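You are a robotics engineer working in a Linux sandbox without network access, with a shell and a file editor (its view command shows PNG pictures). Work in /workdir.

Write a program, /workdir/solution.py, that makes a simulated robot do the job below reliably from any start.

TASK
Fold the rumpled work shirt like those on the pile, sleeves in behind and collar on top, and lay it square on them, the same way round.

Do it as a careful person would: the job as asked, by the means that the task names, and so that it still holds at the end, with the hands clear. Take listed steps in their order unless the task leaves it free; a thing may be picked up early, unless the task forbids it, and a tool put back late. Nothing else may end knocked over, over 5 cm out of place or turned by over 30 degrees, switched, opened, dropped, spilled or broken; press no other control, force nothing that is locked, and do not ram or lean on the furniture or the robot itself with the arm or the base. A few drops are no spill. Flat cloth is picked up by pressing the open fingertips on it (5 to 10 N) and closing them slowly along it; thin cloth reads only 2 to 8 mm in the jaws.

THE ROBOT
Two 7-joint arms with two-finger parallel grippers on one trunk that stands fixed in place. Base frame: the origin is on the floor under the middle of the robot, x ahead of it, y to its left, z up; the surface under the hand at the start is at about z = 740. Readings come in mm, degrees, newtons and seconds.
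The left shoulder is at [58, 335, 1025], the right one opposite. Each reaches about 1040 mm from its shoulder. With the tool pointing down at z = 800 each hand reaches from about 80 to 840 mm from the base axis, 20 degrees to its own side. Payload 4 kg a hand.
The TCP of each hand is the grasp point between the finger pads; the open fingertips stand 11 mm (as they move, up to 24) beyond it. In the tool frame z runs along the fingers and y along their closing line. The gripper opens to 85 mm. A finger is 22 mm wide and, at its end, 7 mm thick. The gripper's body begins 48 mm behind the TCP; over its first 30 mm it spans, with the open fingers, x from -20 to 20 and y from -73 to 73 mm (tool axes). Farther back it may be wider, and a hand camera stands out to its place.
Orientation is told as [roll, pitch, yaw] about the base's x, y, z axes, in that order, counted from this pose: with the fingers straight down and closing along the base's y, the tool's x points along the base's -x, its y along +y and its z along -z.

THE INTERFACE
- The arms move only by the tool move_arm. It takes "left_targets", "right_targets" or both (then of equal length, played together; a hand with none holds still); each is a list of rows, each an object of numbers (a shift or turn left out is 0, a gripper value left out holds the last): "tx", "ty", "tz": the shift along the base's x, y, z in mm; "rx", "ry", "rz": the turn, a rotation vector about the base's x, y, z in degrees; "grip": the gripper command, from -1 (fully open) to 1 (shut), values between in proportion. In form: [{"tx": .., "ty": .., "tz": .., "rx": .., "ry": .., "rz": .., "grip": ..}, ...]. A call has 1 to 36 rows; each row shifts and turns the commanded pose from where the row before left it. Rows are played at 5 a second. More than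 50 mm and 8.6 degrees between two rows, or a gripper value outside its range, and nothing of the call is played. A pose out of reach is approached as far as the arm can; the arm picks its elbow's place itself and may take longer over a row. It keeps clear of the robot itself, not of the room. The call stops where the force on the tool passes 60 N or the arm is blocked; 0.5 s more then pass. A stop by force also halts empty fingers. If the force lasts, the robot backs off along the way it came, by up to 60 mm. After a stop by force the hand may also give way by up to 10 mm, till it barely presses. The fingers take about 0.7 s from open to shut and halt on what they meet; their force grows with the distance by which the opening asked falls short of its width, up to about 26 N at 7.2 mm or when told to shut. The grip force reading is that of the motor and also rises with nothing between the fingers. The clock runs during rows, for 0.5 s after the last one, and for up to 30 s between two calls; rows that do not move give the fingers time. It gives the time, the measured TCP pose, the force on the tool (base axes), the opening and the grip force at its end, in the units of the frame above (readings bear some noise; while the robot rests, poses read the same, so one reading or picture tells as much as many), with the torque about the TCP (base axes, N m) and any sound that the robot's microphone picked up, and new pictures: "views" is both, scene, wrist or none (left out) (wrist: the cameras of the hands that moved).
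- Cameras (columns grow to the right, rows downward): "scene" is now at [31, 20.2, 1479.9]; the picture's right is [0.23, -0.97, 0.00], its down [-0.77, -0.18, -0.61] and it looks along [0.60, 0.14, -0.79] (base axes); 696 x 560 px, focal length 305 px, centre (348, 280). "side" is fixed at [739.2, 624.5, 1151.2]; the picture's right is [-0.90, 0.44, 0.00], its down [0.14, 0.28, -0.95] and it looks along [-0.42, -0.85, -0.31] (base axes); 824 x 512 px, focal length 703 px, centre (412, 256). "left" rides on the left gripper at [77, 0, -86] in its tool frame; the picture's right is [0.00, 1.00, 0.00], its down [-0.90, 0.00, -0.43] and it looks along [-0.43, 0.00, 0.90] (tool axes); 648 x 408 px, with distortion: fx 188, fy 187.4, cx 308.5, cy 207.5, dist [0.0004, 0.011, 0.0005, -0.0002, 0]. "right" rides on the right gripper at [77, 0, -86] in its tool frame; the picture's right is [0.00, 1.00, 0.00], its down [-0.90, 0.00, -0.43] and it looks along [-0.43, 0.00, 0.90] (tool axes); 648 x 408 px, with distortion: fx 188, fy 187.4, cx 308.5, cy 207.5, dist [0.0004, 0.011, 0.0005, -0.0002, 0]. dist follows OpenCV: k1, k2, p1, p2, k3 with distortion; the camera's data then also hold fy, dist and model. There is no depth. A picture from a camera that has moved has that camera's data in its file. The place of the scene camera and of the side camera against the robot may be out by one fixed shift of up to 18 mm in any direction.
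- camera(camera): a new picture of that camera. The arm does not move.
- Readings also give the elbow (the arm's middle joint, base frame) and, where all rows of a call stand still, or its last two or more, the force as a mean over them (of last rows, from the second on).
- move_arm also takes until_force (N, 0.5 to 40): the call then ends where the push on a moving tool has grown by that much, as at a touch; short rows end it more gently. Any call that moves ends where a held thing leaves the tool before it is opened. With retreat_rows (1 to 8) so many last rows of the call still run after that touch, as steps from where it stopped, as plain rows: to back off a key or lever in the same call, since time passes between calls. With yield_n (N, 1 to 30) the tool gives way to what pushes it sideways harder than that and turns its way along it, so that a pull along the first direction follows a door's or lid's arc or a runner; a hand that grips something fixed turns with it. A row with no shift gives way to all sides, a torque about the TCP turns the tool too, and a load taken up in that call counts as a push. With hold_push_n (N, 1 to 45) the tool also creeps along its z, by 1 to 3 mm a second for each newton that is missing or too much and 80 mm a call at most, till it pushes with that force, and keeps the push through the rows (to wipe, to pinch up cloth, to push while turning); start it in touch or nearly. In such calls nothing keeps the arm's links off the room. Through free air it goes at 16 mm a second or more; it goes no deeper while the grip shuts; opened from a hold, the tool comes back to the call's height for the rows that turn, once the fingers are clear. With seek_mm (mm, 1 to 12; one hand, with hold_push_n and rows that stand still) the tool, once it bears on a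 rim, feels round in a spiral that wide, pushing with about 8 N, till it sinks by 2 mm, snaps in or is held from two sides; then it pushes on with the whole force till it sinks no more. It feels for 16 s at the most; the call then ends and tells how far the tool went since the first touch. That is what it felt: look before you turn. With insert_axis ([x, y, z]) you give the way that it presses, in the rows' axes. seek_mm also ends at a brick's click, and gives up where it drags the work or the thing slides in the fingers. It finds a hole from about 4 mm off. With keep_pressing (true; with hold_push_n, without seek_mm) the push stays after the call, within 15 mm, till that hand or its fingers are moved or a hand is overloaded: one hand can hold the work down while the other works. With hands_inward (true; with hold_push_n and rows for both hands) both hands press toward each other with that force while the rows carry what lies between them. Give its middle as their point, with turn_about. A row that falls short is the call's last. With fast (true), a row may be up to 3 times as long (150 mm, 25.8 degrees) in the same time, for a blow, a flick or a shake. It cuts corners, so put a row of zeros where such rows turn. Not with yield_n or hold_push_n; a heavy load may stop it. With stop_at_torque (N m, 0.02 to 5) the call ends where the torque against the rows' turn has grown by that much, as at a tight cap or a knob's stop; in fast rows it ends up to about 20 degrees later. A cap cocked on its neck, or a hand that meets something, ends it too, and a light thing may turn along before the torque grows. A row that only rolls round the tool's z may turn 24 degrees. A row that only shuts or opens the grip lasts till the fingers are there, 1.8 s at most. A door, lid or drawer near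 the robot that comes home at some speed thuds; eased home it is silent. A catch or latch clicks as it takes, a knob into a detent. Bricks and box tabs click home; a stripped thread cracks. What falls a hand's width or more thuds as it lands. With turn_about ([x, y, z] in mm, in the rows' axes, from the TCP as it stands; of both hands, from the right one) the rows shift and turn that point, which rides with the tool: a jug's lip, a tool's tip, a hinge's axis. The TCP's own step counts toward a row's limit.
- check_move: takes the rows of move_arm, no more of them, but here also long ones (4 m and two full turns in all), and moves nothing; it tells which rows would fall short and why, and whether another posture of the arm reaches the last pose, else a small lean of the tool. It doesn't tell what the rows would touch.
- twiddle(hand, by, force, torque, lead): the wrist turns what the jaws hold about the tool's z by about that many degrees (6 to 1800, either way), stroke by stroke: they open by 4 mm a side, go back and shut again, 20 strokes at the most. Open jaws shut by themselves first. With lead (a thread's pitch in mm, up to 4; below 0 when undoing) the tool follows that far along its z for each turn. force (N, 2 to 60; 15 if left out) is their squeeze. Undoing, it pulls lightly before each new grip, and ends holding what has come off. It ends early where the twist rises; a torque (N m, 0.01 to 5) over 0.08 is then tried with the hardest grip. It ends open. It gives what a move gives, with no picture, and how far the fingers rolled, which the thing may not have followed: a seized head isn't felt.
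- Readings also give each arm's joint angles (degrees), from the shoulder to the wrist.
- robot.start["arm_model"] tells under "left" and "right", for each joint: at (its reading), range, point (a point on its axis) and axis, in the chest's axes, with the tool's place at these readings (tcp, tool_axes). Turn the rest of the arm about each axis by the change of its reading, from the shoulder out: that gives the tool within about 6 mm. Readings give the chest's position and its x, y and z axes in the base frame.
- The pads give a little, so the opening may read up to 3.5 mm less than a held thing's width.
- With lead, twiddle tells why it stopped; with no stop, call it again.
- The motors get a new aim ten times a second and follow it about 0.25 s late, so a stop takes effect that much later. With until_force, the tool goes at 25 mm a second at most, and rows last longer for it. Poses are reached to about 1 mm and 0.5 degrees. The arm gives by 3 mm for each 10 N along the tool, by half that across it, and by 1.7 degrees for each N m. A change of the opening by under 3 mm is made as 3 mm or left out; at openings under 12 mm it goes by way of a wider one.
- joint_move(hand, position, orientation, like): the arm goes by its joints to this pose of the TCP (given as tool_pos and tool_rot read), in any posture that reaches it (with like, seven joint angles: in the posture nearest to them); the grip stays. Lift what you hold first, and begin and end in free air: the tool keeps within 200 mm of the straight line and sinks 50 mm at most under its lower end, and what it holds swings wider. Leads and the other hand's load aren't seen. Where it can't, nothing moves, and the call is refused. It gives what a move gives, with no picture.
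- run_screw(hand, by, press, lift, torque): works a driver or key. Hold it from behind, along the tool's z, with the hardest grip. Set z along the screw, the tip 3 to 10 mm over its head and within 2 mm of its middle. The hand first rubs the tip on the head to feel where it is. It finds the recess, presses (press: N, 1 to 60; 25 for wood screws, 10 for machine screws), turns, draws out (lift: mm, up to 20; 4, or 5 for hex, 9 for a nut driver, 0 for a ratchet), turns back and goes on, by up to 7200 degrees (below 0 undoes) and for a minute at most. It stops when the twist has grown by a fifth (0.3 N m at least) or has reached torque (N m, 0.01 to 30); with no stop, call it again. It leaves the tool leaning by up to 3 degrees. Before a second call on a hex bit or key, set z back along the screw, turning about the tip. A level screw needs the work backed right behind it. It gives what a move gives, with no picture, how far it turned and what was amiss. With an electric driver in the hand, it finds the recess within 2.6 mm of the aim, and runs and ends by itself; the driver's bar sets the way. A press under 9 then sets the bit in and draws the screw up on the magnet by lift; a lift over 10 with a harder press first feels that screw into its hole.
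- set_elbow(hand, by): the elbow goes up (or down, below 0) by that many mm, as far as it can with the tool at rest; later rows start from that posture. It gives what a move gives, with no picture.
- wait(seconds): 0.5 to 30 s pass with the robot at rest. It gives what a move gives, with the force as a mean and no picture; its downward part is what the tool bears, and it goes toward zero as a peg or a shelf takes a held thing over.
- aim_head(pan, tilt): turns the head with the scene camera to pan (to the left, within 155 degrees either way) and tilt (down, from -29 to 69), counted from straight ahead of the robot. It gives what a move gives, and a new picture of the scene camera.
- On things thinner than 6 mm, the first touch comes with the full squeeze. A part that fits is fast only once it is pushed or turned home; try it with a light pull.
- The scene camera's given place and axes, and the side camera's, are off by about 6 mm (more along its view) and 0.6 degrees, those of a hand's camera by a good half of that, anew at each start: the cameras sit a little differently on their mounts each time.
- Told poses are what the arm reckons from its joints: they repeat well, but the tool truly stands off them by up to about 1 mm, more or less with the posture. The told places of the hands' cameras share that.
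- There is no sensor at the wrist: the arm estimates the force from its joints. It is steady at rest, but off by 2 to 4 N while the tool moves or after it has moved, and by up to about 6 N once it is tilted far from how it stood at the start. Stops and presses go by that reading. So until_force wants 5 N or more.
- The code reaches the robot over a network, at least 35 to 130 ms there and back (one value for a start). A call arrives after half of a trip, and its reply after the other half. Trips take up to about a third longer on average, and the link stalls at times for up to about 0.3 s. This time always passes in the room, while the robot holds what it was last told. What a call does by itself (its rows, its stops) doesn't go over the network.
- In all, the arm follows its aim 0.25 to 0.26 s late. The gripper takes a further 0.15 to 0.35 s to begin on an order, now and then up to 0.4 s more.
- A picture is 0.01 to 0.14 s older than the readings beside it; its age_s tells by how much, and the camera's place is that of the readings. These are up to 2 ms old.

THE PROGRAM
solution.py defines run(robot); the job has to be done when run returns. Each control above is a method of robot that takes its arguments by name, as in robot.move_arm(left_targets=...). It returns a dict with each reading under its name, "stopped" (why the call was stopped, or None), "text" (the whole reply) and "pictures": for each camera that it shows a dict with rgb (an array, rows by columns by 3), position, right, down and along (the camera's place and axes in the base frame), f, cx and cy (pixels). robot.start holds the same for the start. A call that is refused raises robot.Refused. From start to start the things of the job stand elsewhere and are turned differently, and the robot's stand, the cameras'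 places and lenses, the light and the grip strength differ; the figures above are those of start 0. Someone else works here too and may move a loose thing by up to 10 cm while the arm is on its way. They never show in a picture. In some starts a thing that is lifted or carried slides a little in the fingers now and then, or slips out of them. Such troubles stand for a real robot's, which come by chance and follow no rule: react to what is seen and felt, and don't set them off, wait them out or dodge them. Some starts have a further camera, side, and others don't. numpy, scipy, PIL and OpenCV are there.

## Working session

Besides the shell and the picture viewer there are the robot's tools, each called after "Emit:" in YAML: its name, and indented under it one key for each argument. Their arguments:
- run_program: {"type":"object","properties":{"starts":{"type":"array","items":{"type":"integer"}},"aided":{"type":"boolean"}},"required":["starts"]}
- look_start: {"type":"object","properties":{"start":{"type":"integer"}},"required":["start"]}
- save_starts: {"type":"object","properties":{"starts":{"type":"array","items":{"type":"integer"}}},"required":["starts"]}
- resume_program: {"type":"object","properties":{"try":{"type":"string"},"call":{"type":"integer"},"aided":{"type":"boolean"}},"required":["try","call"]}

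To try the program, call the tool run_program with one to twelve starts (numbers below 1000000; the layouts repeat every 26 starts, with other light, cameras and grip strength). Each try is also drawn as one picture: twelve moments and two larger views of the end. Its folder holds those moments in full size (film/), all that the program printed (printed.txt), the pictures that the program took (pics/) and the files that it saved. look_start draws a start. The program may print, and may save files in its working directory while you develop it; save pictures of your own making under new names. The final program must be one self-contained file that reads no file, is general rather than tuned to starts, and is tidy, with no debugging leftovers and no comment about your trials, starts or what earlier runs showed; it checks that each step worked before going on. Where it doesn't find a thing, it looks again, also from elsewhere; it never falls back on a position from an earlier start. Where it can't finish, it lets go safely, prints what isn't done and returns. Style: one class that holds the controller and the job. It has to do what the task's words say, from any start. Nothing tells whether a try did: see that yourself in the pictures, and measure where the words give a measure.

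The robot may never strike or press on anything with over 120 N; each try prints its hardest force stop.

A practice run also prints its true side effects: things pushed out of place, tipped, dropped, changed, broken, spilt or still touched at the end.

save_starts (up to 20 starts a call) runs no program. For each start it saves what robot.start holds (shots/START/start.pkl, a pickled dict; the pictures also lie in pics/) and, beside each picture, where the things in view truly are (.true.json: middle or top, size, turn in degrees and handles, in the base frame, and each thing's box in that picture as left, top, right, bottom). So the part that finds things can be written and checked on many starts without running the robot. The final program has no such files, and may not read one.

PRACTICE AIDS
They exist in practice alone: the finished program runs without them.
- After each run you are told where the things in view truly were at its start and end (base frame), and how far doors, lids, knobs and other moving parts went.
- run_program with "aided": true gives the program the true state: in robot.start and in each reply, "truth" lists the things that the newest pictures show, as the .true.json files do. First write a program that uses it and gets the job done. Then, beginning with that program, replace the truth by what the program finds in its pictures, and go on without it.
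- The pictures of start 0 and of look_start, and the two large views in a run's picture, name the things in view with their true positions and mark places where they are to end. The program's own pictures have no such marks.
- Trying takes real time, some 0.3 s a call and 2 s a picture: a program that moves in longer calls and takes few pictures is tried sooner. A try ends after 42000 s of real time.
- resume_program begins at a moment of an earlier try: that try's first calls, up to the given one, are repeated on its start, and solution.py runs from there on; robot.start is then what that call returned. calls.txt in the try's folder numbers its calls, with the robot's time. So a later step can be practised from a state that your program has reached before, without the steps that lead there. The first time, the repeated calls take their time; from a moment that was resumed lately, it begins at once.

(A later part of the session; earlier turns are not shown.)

Emit:
run_program:
  starts: [1,8,11,25,20,3]
  aided: true

```text
start 1: the program ran to its end; ended at 408 s after 168 calls; force stops 0; side effects: none; picture: runs/027_start1/film.png
truly, at the start (base frame, mm): rumpled work shirt middle [549.0, 19.0, 785.0], its own corners (two of the hem, then the upper outer ends) [[551.0, 31.0, 795.0], [464.0, 8.0, 741.0], [527.0, 34.0, 741.0], [551.0, -106.0, 741.0]], the middle of its top edge [545.0, -19.0, 744.0], 13% lying open; boxed cell middle [568.0, 405.0, 750.0], turned 5.0 degrees
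truly, at the end (base frame, mm): rumpled work shirt middle [683.0, -655.0, 794.0], its own corners (two of the hem, then the upper outer ends) [[791.0, -565.0, 782.0], [829.0, -707.0, 781.0], [801.0, -701.0, 800.0], [749.0, -606.0, 807.0]], the middle of its top edge [867.0, -614.0, 781.0], 28% lying open; boxed cell middle [568.0, 405.0, 750.0], turned 5.0 degrees; brown accessory box lid flap middle [533.0, 528.0, 741.0], turned to 0.0 degrees (shut 90.0, open 0.0)
truly, parts that move: brown accessory box lid flap turns from 90 (shut) to 0 (open) degrees: 0 at the start, 0 to 0 on the way, 0 at the end; brown accessory box left lid wing turns from 90 (shut) to 0 (open) degrees: 0 at the start, 0 to 0 on the way, 0 at the end; brown accessory box lid turns from 90 (shut) to 0 (open) degrees: 0 at the start, 0 to 0 on the way, 0 at the end; brown accessory box left back ear turns from 90 (shut) to 0 (open) degrees: 0 at the start, 0 to 0 on the way, 0 at the end; brown accessory box right lid wing turns from 90 (shut) to 0 (open) degrees: 0 at the start, 0 to 0 on the way, 0 at the end; brown accessory box back wall turns from 90 (shut) to 0 (open) degrees: -0 at the start, -0 to -0 on the way, -0 at the end

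start 8: the program ran to its end; ended at 396 s after 158 calls; force stops 0; side effects: none; picture: runs/027_start8/film.png
truly, at the start (base frame, mm): rumpled work shirt middle [490.0, -54.0, 785.0], its own corners (two of the hem, then the upper outer ends) [[494.0, -43.0, 795.0], [404.0, -45.0, 741.0], [471.0, -35.0, 741.0], [463.0, -176.0, 741.0]], the middle of its top edge [477.0, -90.0, 744.0], 13% lying open; boxed cell middle [468.0, 405.0, 750.0], turned 5.0 degrees
truly, at the end (base frame, mm): rumpled work shirt middle [668.0, 84.0, 752.0], its own corners (two of the hem, then the upper outer ends) [[604.0, -178.0, 745.0], [769.0, -257.0, 743.0], [458.0, 99.0, 741.0], [620.0, 292.0, 764.0]], the middle of its top edge [578.0, 256.0, 759.0], 43% lying open; boxed cell middle [468.0, 405.0, 750.0], turned 5.0 degrees; brown accessory box left lid wing middle [544.0, 621.0, 741.0], turned to 0.0 degrees (shut 90.0, open 0.0)
truly, parts that move: brown accessory box lid flap turns from 90 (shut) to 0 (open) degrees: 0 at the start, 0 to 0 on the way, 0 at the end; brown accessory box left lid wing turns from 90 (shut) to 0 (open) degrees: 0 at the start, 0 to 0 on the way, 0 at the end; brown accessory box lid turns from 90 (shut) to 0 (open) degrees: 0 at the start, 0 to 0 on the way, 0 at the end; brown accessory box left back ear turns from 90 (shut) to 0 (open) degrees: 0 at the start, 0 to 0 on the way, 0 at the end; brown accessory box right lid wing turns from 90 (shut) to 0 (open) degrees: 0 at the start, 0 to 0 on the way, 0 at the end

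start 11: the program ran to its end; ended at 348 s after 135 calls; force stops 0; side effects: none; picture: runs/027_start11/film.png
truly, at the start (base frame, mm): rumpled work shirt middle [477.0, 70.0, 785.0], its own corners (two of the hem, then the upper outer ends) [[478.0, 82.0, 795.0], [392.0, 54.0, 741.0], [454.0, 83.0, 741.0], [486.0, -55.0, 741.0]], the middle of its top edge [475.0, 32.0, 744.0], 13% lying open; boxed cell middle [468.0, 455.0, 750.0], turned 5.0 degrees; folded work shirt middle [457.0, -483.0, 769.0], turned -80.0 degrees; brown accessory box lid flap middle [433.0, 578.0, 741.0], turned to 0.0 degrees (shut 90.0, open 0.0)
truly, at the end (base frame, mm): rumpled work shirt middle [455.0, -488.0, 794.0], its own corners (two of the hem, then the upper outer ends) [[580.0, -424.0, 788.0], [605.0, -558.0, 788.0], [529.0, -519.0, 800.0], [528.0, -449.0, 801.0]], the middle of its top edge [630.0, -448.0, 781.0], 27% lying open; folded work shirt middle [457.0, -483.0, 769.0], turned -80.0 degrees; boxed cell middle [468.0, 455.0, 750.0], turned 5.0 degrees; folded work shirt middle [462.0, -482.0, 749.0], turned -83.0 degrees
truly, parts that move: brown accessory box lid flap turns from 90 (shut) to 0 (open) degrees: 0 at the start, 0 to 0 on the way, 0 at the end; brown accessory box left lid wing turns from 90 (shut) to 0 (open) degrees: 0 at the start, 0 to 0 on the way, 0 at the end; brown accessory box lid turns from 90 (shut) to 0 (open) degrees: 0 at the start, 0 to 0 on the way, 0 at the end; brown accessory box left back ear turns from 90 (shut) to 0 (open) degrees: 0 at the start, 0 to 0 on the way, 0 at the end; brown accessory box right lid wing turns from 90 (shut) to 0 (open) degrees: 0 at the start, 0 to 0 on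 the way, 0 at the end

start 25: the program ran to its end; ended at 281 s after 109 calls; force stops 0; side effects: none; picture: runs/027_start25/film.png
truly, at the start (base frame, mm): rumpled work shirt middle [544.0, 374.0, 785.0], its own corners (two of the hem, then the upper outer ends) [[545.0, 386.0, 795.0], [458.0, 364.0, 741.0], [521.0, 389.0, 741.0], [543.0, 249.0, 741.0]], the middle of its top edge [539.0, 336.0, 744.0], 13% lying open; boxed cell middle [518.0, 755.0, 750.0], turned 5.0 degrees; folded work shirt middle [573.0, -236.0, 769.0], turned -68.0 degrees
truly, at the end (base frame, mm): rumpled work shirt middle [555.0, -240.0, 792.0], its own corners (two of the hem, then the upper outer ends) [[651.0, -153.0, 787.0], [705.0, -251.0, 791.0], [666.0, -250.0, 796.0], [611.0, -194.0, 804.0]], the middle of its top edge [731.0, -167.0, 781.0], 29% lying open; folded work shirt middle [573.0, -236.0, 769.0], turned -68.0 degrees; folded work shirt middle [576.0, -248.0, 749.0], turned -71.0 degrees
truly, parts that move: brown accessory box left lid wing turns from 90 (shut) to 0 (open) degrees: 0 at the start, 0 to 0 on the way, 0 at the end; brown accessory box lid flap turns from 90 (shut) to 0 (open) degrees: 0 at the start, 0 to 0 on the way, 0 at the end; brown accessory box right lid wing turns from 90 (shut) to 0 (open) degrees: 0 at the start, 0 to 0 on the way, 0 at the end

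start 20: the program ran to its end; ended at 335 s after 141 calls; force stops 0; side effects: none; picture: runs/027_start20/film.png
truly, at the start (base frame, mm): rumpled work shirt middle [569.0, -90.0, 785.0], its own corners (two of the hem, then the upper outer ends) [[571.0, -79.0, 795.0], [484.0, -100.0, 741.0], [547.0, -75.0, 741.0], [568.0, -216.0, 741.0]], the middle of its top edge [565.0, -128.0, 744.0], 13% lying open; boxed cell middle [568.0, 305.0, 750.0], turned 5.0 degrees
truly, at the end (base frame, mm): rumpled work shirt middle [598.0, -735.0, 794.0], its own corners (two of the hem, then the upper outer ends) [[728.0, -701.0, 796.0], [714.0, -859.0, 785.0], [702.0, -789.0, 795.0], [677.0, -699.0, 803.0]], the middle of its top edge [782.0, -733.0, 781.0], 28% lying open; boxed cell middle [568.0, 305.0, 750.0], turned 5.0 degrees; brown accessory box lid flap middle [533.0, 428.0, 741.0], turned to 0.0 degrees (shut 90.0, open 0.0); brown accessory box right lid wing middle [422.0, 521.0, 741.0], turned to 0.0 degrees (shut 90.0, open 0.0); brown accessory box lid middle [533.0, 524.0, 741.0], turned to 0.0 degrees (shut 90.0, open 0.0)
truly, parts that move: brown accessory box lid flap turns from 90 (shut) to 0 (open) degrees: 0 at the start, 0 to 0 on the way, 0 at the end; brown accessory box right lid wing turns from 90 (shut) to 0 (open) degrees: 0 at the start, 0 to 0 on the way, 0 at the end; brown accessory box lid turns from 90 (shut) to 0 (open) degrees: 0 at the start, 0 to 0 on the way, 0 at the end; brown accessory box left lid wing turns from 90 (shut) to 0 (open) degrees: 0 at the start, 0 to 0 on the way, 0 at the end; brown accessory box left back ear turns from 90 (shut) to 0 (open) degrees: 0 at the start, 0 to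 0 on the way, 0 at the end; brown accessory box back wall turns from 90 (shut) to 0 (open) degrees: -0 at the start, -0 to -0 on the way, -0 at the end

start 3: the program ran to its end; ended at 400 s after 163 calls; force stops 0; side effects: none; picture: runs/027_start3/film.png
truly, at the start (base frame, mm): rumpled work shirt middle [597.0, 32.0, 785.0], its own corners (two of the hem, then the upper outer ends) [[592.0, 43.0, 795.0], [528.0, -20.0, 741.0], [570.0, 33.0, 741.0], [661.0, -76.0, 741.0]], the middle of its top edge [613.0, -3.0, 744.0], 13% lying open; boxed cell middle [618.0, 455.0, 750.0], turned 5.0 degrees
truly, at the end (base frame, mm): rumpled work shirt middle [683.0, -654.0, 792.0], its own corners (two of the hem, then the upper outer ends) [[812.0, -604.0, 786.0], [813.0, -789.0, 784.0], [778.0, -722.0, 796.0], [767.0, -595.0, 799.0]], the middle of its top edge [864.0, -671.0, 781.0], 29% lying open; boxed cell middle [618.0, 455.0, 750.0], turned 5.0 degrees
truly, parts that move: brown accessory box lid flap turns from 90 (shut) to 0 (open) degrees: 0 at the start, 0 to 0 on the way, 0 at the end; brown accessory box left lid wing turns from 90 (shut) to 0 (open) degrees: 0 at the start, 0 to 0 on the way, 0 at the end; brown accessory box lid turns from 90 (shut) to 0 (open) degrees: 0 at the start, 0 to 0 on the way, 0 at the end; brown accessory box left back ear turns from 90 (shut) to 0 (open) degrees: 0 at the start, 0 to 0 on the way, 0 at the end; brown accessory box right lid wing turns from 90 (shut) to 0 (open) degrees: 0 at the start, 0 to 0 on the way, 0 at the end; brown accessory box back wall turns from 90 (shut) to 0 (open) degrees: -0 at the start, -0 to -0 on the way, -0 at the end
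```

```bash
cd /workdir; for s in 1 8 11 25 20 3; do echo "== $s"; grep -E ">> (inset|sides|package|placed|true|FAULTS|stack)|PRINT|QUIT" runs/027_start$s/log.txt | cut -c1-420; tail -1 runs/027_start$s/log.txt | cut -c1-150; done
```

```text
== 1
   >> sides held=[[-299.5, 539.0], [-227.8, 32.9]] stops=[-45.8, -77.4] pose=[673.6, -319.0, 92.5] error=[-11.4, -10.0] edges=[[-124.0, 124.1], [-125.4, 129.4], [-118.4, 132.0], [-122.1, 136.6], [-116.8, 145.9]] neck=[0.6, 656.2]
   >> FAULTS []
   >> package pose=[654.6, 13.3, 90.1] edges=[[-126.5, 135.5], [-140.4, 135.6], [-140.3, 135.7], [-140.2, 137.8], [-140.1, 139.9], [-140.0, 142.0], [-139.9, 142.1]] ends=[[3.0, 319.0], [-1.1, 336.9], [-1.3, 324.7], [0.5, 334.5], [2.4, 314.4]] neck=[-8.4, 322.7]
PRINT The folded shirt measures 278 by 339 mm.
   >> FAULTS []
   >> inset apart=122.0 gap=81.1
   >> stack pose=[654.1, 13.3, 90.0] held=[[87.6, 34.3], [-61.8, 32.6]] hang=293.7
   >> true corners=[[126.9, 171.9], [-144.0, 145.1], [-134.9, -148.5], [118.0, -155.5]] centre=[3.4, -2.8] neck=[2.9, 186.1] own=[[-60.9, 122.9], [86.2, 128.9], [74.3, 104.0], [-29.4, 72.5]] top=49.0
   >> placed edges=[[-139.2, 128.1], [-129.9, 138.0], [-137.0, 137.6], [-141.9, 138.6], [-146.8, 139.5]] ends=[[-169.0, 168.7], [-172.2, 189.8], [-178.1, 187.2], [-179.3, 196.2], [-177.1, 180.9]] print=[-11.3, 12.1] slant=-0.933 creases=0.056
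PRINT On the pile it overhangs by 15 mm, and its print is 11 mm out of place.
   >> FAULTS []
   >> true corners=[[126.9, 171.9], [-144.0, 145.1], [-134.9, -148.5], [118.0, -155.5]] centre=[3.4, -2.8] neck=[2.9, 186.1] own=[[-60.9, 122.9], [86.2, 128.9], [74.3, 104.0], [-29.4, 72.5]] top=49.0
   >> true corners=[[126.6, 172.4], [-145.2, 144.3], [-133.0, -149.6], [119.3, -155.2]] centre=[4.7, -2.0] neck=[2.8, 186.5] own=[[-60.9, 122.3], [85.9, 130.0], [74.2, 103.8], [-29.5, 72.7]] top=48.0
PRINT The shirt lies folded on the pile.
PRINT The shirt lies folded on the pile.
== 8
   >> sides held=[[-311.3, 528.2], [-229.9, 6.8]] stops=[-39.7, -77.5] pose=[586.0, -331.4, 89.8] error=[2.9, -11.6] edges=[[-118.1, 125.9], [-124.5, 131.6], [-128.9, 133.1], [-135.4, 128.7], [-143.7, 130.3]] neck=[-7.2, 662.6]
   >> FAULTS []
   >> package pose=[582.5, 5.9, 90.7] edges=[[-134.1, 135.9], [-133.7, 134.5], [-135.2, 134.9], [-134.6, 135.5], [-138.0, 136.0], [-137.6, 136.5], [-139.0, 137.1]] ends=[[3.5, 317.5], [1.0, 341.1], [-2.0, 320.2], [1.0, 337.1], [0.5, 324.7]] neck=[0.0, 321.2]
PRINT The folded shirt measures 270 by 341 mm.
   >> FAULTS []
   >> inset apart=122.0 gap=88.9
   >> stack pose=[582.5, 5.9, 90.7] held=[[83.8, 34.7], [-66.4, 36.0]] hang=296.1
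PRINT Attempt 1 did not work out: the left hand fell short.
   >> true corners=[[156.6, 134.1], [-134.7, 136.4], [-113.9, -135.2], [122.2, -170.1]] centre=[4.2, -13.6] neck=[10.9, 155.2] own=[[-32.1, 120.8], [77.0, 137.1], [44.9, 55.2], [-81.5, 54.5]] top=66.0
QUIT
QUIT
== 11
   >> sides held=[[-305.4, 527.4], [-228.3, 19.1]] stops=[-48.7, -88.0] pose=[593.9, -280.1, 90.5] error=[3.1, -4.4] edges=[[-133.5, 114.5], [-136.6, 123.5], [-137.3, 124.8], [-137.9, 128.1], [-138.9, 133.2]] neck=[-1.7, 657.7]
   >> FAULTS []
   >> package pose=[581.9, 51.8, 88.4] edges=[[-130.9, 135.3], [-134.0, 134.4], [-135.1, 133.2], [-136.2, 134.1], [-137.3, 136.8], [-136.5, 137.7], [-135.6, 138.8]] ends=[[0.8, 327.2], [-0.1, 334.1], [-2.0, 320.4], [2.1, 336.3], [5.2, 319.3]] neck=[-3.7, 319.8]
PRINT The folded shirt measures 270 by 336 mm.
   >> FAULTS []
   >> inset apart=122.0 gap=88.4
   >> stack pose=[581.8, 51.8, 88.4] held=[[85.8, 34.7], [-63.8, 33.1]] hang=291.3
   >> true corners=[[128.3, 163.2], [-138.8, 140.2], [-128.2, -151.0], [134.7, -151.7]] centre=[4.6, -2.8] neck=[-4.4, 176.4] own=[[-36.7, 131.4], [99.6, 132.7], [48.0, 64.7], [-21.2, 75.8]] top=46.0
   >> placed edges=[[-134.8, 130.5], [-129.4, 130.6], [-140.5, 133.7], [-145.3, 138.1], [-143.2, 135.9]] ends=[[-167.9, 164.5], [-171.3, 185.8], [-171.4, 182.4], [-171.2, 184.9], [-169.3, 168.0]] print=[-20.3, 7.2] slant=0.348 creases=0.058
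PRINT On the pile it overhangs by 10 mm, and its print is 20 mm out of place.
   >> FAULTS []
PRINT The shirt lies folded on the pile.
PRINT The shirt lies folded on the pile.
== 25
   >> sides held=[[-317.2, 547.1], [-229.2, 12.3]] stops=[-35.9, -74.9] pose=[593.9, -19.7, 88.8] error=[5.4, 5.7] edges=[[-132.8, 131.2], [-141.1, 135.0], [-142.3, 134.0], [-141.4, 128.9], [-135.9, 130.4]] neck=[-5.4, 665.2]
   >> FAULTS []
   >> package pose=[597.2, 31.2, 86.9] edges=[[-139.3, 139.5], [-139.3, 139.6], [-137.6, 137.4], [-137.7, 135.3], [-135.5, 135.0], [-132.0, 134.9], [-130.1, 132.8]] ends=[[2.5, 335.4], [0.5, 357.1], [-1.5, 339.5], [0.6, 357.3], [6.8, 333.2]] neck=[-4.9, 339.2]
PRINT The folded shirt measures 273 by 357 mm.
   >> FAULTS []
   >> inset apart=122.0 gap=90.8
   >> stack pose=[597.2, 31.2, 86.8] held=[[85.2, 31.8], [-63.6, 32.4]] hang=312.4
   >> true corners=[[122.2, 166.3], [-125.9, 160.9], [-131.1, -172.4], [134.4, -161.1]] centre=[-3.0, -18.2] neck=[-4.8, 172.3] own=[[-47.7, 103.4], [63.4, 116.8], [47.8, 81.0], [-24.7, 51.0]] top=55.0
   >> placed edges=[[-139.8, 141.3], [-143.0, 132.5], [-141.6, 132.8], [-144.7, 136.2], [-139.7, 139.2]] ends=[[-180.7, 170.4], [-187.9, 184.1], [-186.8, 176.9], [-176.2, 190.3], [-175.0, 175.2]] print=[-8.5, 14.5] slant=1.1 creases=0.068
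PRINT On the pile it overhangs by 13 mm, and its print is 11 mm out of place.
   >> FAULTS []
PRINT The shirt lies folded on the pile.
PRINT The shirt lies folded on the pile.
== 20
   >> sides held=[[-323.0, 542.7], [-229.8, 7.3]] stops=[-27.6, -71.3] pose=[652.0, -430.6, 88.7] error=[0.858, 0.193] edges=[[-125.1, 131.2], [-133.5, 138.7], [-134.9, 137.3], [-136.3, 131.9], [-135.1, 131.2]] neck=[-3.3, 666.3]
   >> FAULTS []
   >> package pose=[658.9, -102.8, 88.9] edges=[[-135.5, 138.7], [-136.3, 135.9], [-135.0, 135.2], [-135.8, 134.4], [-132.5, 133.7], [-133.1, 132.9], [-130.1, 132.2]] ends=[[-1.5, 326.8], [-0.8, 347.5], [-1.3, 330.8], [0.1, 346.3], [2.8, 324.9]] neck=[-0.3, 329.6]
PRINT The folded shirt measures 270 by 347 mm.
   >> FAULTS []
   >> inset apart=152.0 gap=68.4
   >> stack pose=[658.9, -102.8, 88.9] held=[[100.1, 35.7], [-80.7, 33.1]] hang=302.5
   >> true corners=[[143.5, 159.1], [-139.4, 124.2], [-125.3, -165.5], [133.6, -159.4]] centre=[4.4, -11.9] neck=[-8.0, 171.8] own=[[-37.1, 115.8], [120.2, 110.3], [51.7, 94.9], [-36.3, 64.8]] top=50.0
   >> placed edges=[[-142.8, 141.5], [-130.1, 136.4], [-135.5, 143.2], [-140.1, 146.5], [-140.6, 149.9]] ends=[[-172.9, 157.5], [-177.5, 181.2], [-178.3, 174.5], [-175.0, 183.4], [-175.2, 169.2]] print=[-6.8, 15.2] slant=4.0 creases=0.073
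PRINT On the pile it overhangs by 14 mm, and its print is 11 mm out of place.
   >> FAULTS []
   >> true corners=[[143.5, 159.1], [-139.4, 124.2], [-125.3, -165.5], [133.6, -159.4]] centre=[4.4, -11.9] neck=[-8.0, 171.8] own=[[-37.1, 115.8], [120.2, 110.3], [51.7, 94.9], [-36.3, 64.8]] top=50.0
   >> true corners=[[-138.7, 123.9], [-135.0, -156.3], [133.6, -160.2], [144.9, 158.8]] centre=[4.6, -11.8] neck=[-7.0, 171.9] own=[[-36.1, 116.3], [122.4, 110.6], [53.1, 94.9], [-35.5, 65.2]] top=50.0
PRINT The shirt lies folded on the pile.
PRINT The shirt lies folded on the pile.
== 3
   >> sides held=[[-328.4, 527.3], [-228.1, 12.4]] stops=[-38.1, -83.1] pose=[703.5, -263.6, 87.2] error=[-12.0, -5.3] edges=[[-131.9, 124.9], [-131.1, 127.5], [-126.6, 124.2], [-129.9, 118.8], [-131.7, 113.1]] neck=[-3.8, 650.3]
   >> FAULTS []
   >> package pose=[713.5, 6.4, 87.4] edges=[[-133.2, 137.5], [-135.0, 135.7], [-136.8, 135.9], [-138.6, 134.1], [-136.1, 134.3], [-130.3, 132.4], [-128.0, 132.6]] ends=[[2.4, 328.9], [0.2, 346.8], [-2.7, 326.1], [0.8, 339.4], [4.6, 318.9]] neck=[2.4, 326.2]
PRINT The folded shirt measures 271 by 347 mm.
   >> FAULTS []
   >> inset apart=128.0 gap=67.4
   >> stack pose=[713.5, 6.4, 87.4] held=[[87.0, 31.8], [-67.4, 32.7]] hang=302.1
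   >> true corners=[[-120.3, 159.3], [-127.4, -165.2], [134.2, -157.8], [136.1, 169.1]] centre=[5.7, -6.4] neck=[-1.4, 175.8] own=[[-60.4, 115.3], [122.0, 140.5], [60.2, 96.8], [-64.5, 68.6]] top=41.0
   >> placed edges=[[-128.5, 133.4], [-129.4, 139.4], [-135.3, 144.9], [-142.4, 143.4], [-151.9, 149.2]] ends=[[-172.5, 172.0], [-174.7, 187.5], [-177.8, 176.6], [-179.4, 187.9], [-177.9, 186.3]] print=[-21.4, 20.8] slant=1.2 creases=0.036
PRINT On the pile it overhangs by 12 mm, and its print is 21 mm out of place.
   >> FAULTS []
   >> true corners=[[-120.3, 159.3], [-127.4, -165.2], [134.2, -157.8], [136.1, 169.1]] centre=[5.7, -6.4] neck=[-1.4, 175.8] own=[[-60.4, 115.3], [122.0, 140.5], [60.2, 96.8], [-64.5, 68.6]] top=41.0
   >> true corners=[[-120.3, 158.8], [-127.2, -165.3], [136.1, -156.6], [135.6, 170.5]] centre=[5.9, -6.2] neck=[-2.4, 175.4] own=[[-61.5, 114.5], [121.5, 141.3], [60.0, 97.3], [-64.2, 68.7]] top=40.0
PRINT The shirt lies folded on the pile.
PRINT The shirt lies folded on the pile.
```

```bash
cd /workdir; cat dev/stk.py; python dev/stk.py 027_start1 027_start11 027_start25 027_start20 027_start3
```

```text
# stk.py RUN... : half folded, strip, package, scene pictures of the stack carry, placed
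import sys; sys.path.insert(0,'/workdir/dev')
from folds import *
rows=[]
def tv(r,n,pose,a0,a1,w=200):
    A,B=np.meshgrid(np.arange(w,-w,-1.3),np.arange(a1,a0,-1.3),indexing='ij'); xy=place(np.array(pose),np.dstack([A,B]).reshape(-1,2)).reshape(A.shape+(2,))
    o=top(r,n,xy)
    for c in(143,0,-143): o[int((w-c)/1.3),::4]=(0,255,255)
    return o
for a in sys.argv[1:]:
    r,_,i=a.partition('/'); i=int(i or -1); sc=scenes(r); S=sorted(glob.glob(f'/workdir/runs/{r}/pics/*_scene.png'))[1:]
    n,k=list(notes(r,'stack'))[i]; ns,ks=[x for x in notes(r,'sides') if x[0]<n][-1]; npk,kp=[x for x in notes(r,'package') if x[0]<n][-1]
    ims=[tv(r,ns,ks['pose'],-20,680),tv(r,npk,kp['pose'],-20,380)]
    tips={int(m.group(1)):(np.array(eval(m.group(2)))+eval(m.group(3)))/2 for m in (re.match(r'#(\d+).*L\[(.*?)\].*R\[(.*?)\]',l) for l in open(f'/workdir/runs/{r}/log.txt')) if m}
    for c in [x for x in sc if x>n and sc[x][1]=='stack'][:2]:
        f=S[sc[c][0]]; j=json.load(open(f[:-4]+'.json')); pic={q:np.array(j[q],float) for q in('position','right','down','along')}; pic.update(f=j['f'],cx=j['cx'],cy=j['cy'])
        u,v,_=project(pic,(tips[c]-[0,0,130])[None]); im=cv2.getRectSubPix(cv2.imread(f),(190,190),(float(u[0]),float(v[0]))); ims.append(cv2.resize(np.clip(im*1.4,0,255).astype(np.uint8),(308,308),interpolation=cv2.INTER_CUBIC))
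    pl=[x for x in notes(r,'placed') if x[0]>n]
    if pl: pose=[x for x in notes(r,'pile pose') if x[0]<=pl[0][0]][-1][1]['pose']; ims.append(tv(r,pl[0][0],pose,-215,215))
    cv2.putText(ims[0],a,(4,14),0,.5,(0,255,255),1); rows.append(np.hstack([i[:307] for i in ims]))
W=max(x.shape[1] for x in rows); cv2.imwrite('/workdir/view/h.png',np.vstack([np.pad(x,((0,3),(0,W-x.shape[1]),(0,0))) for x in rows]))
```

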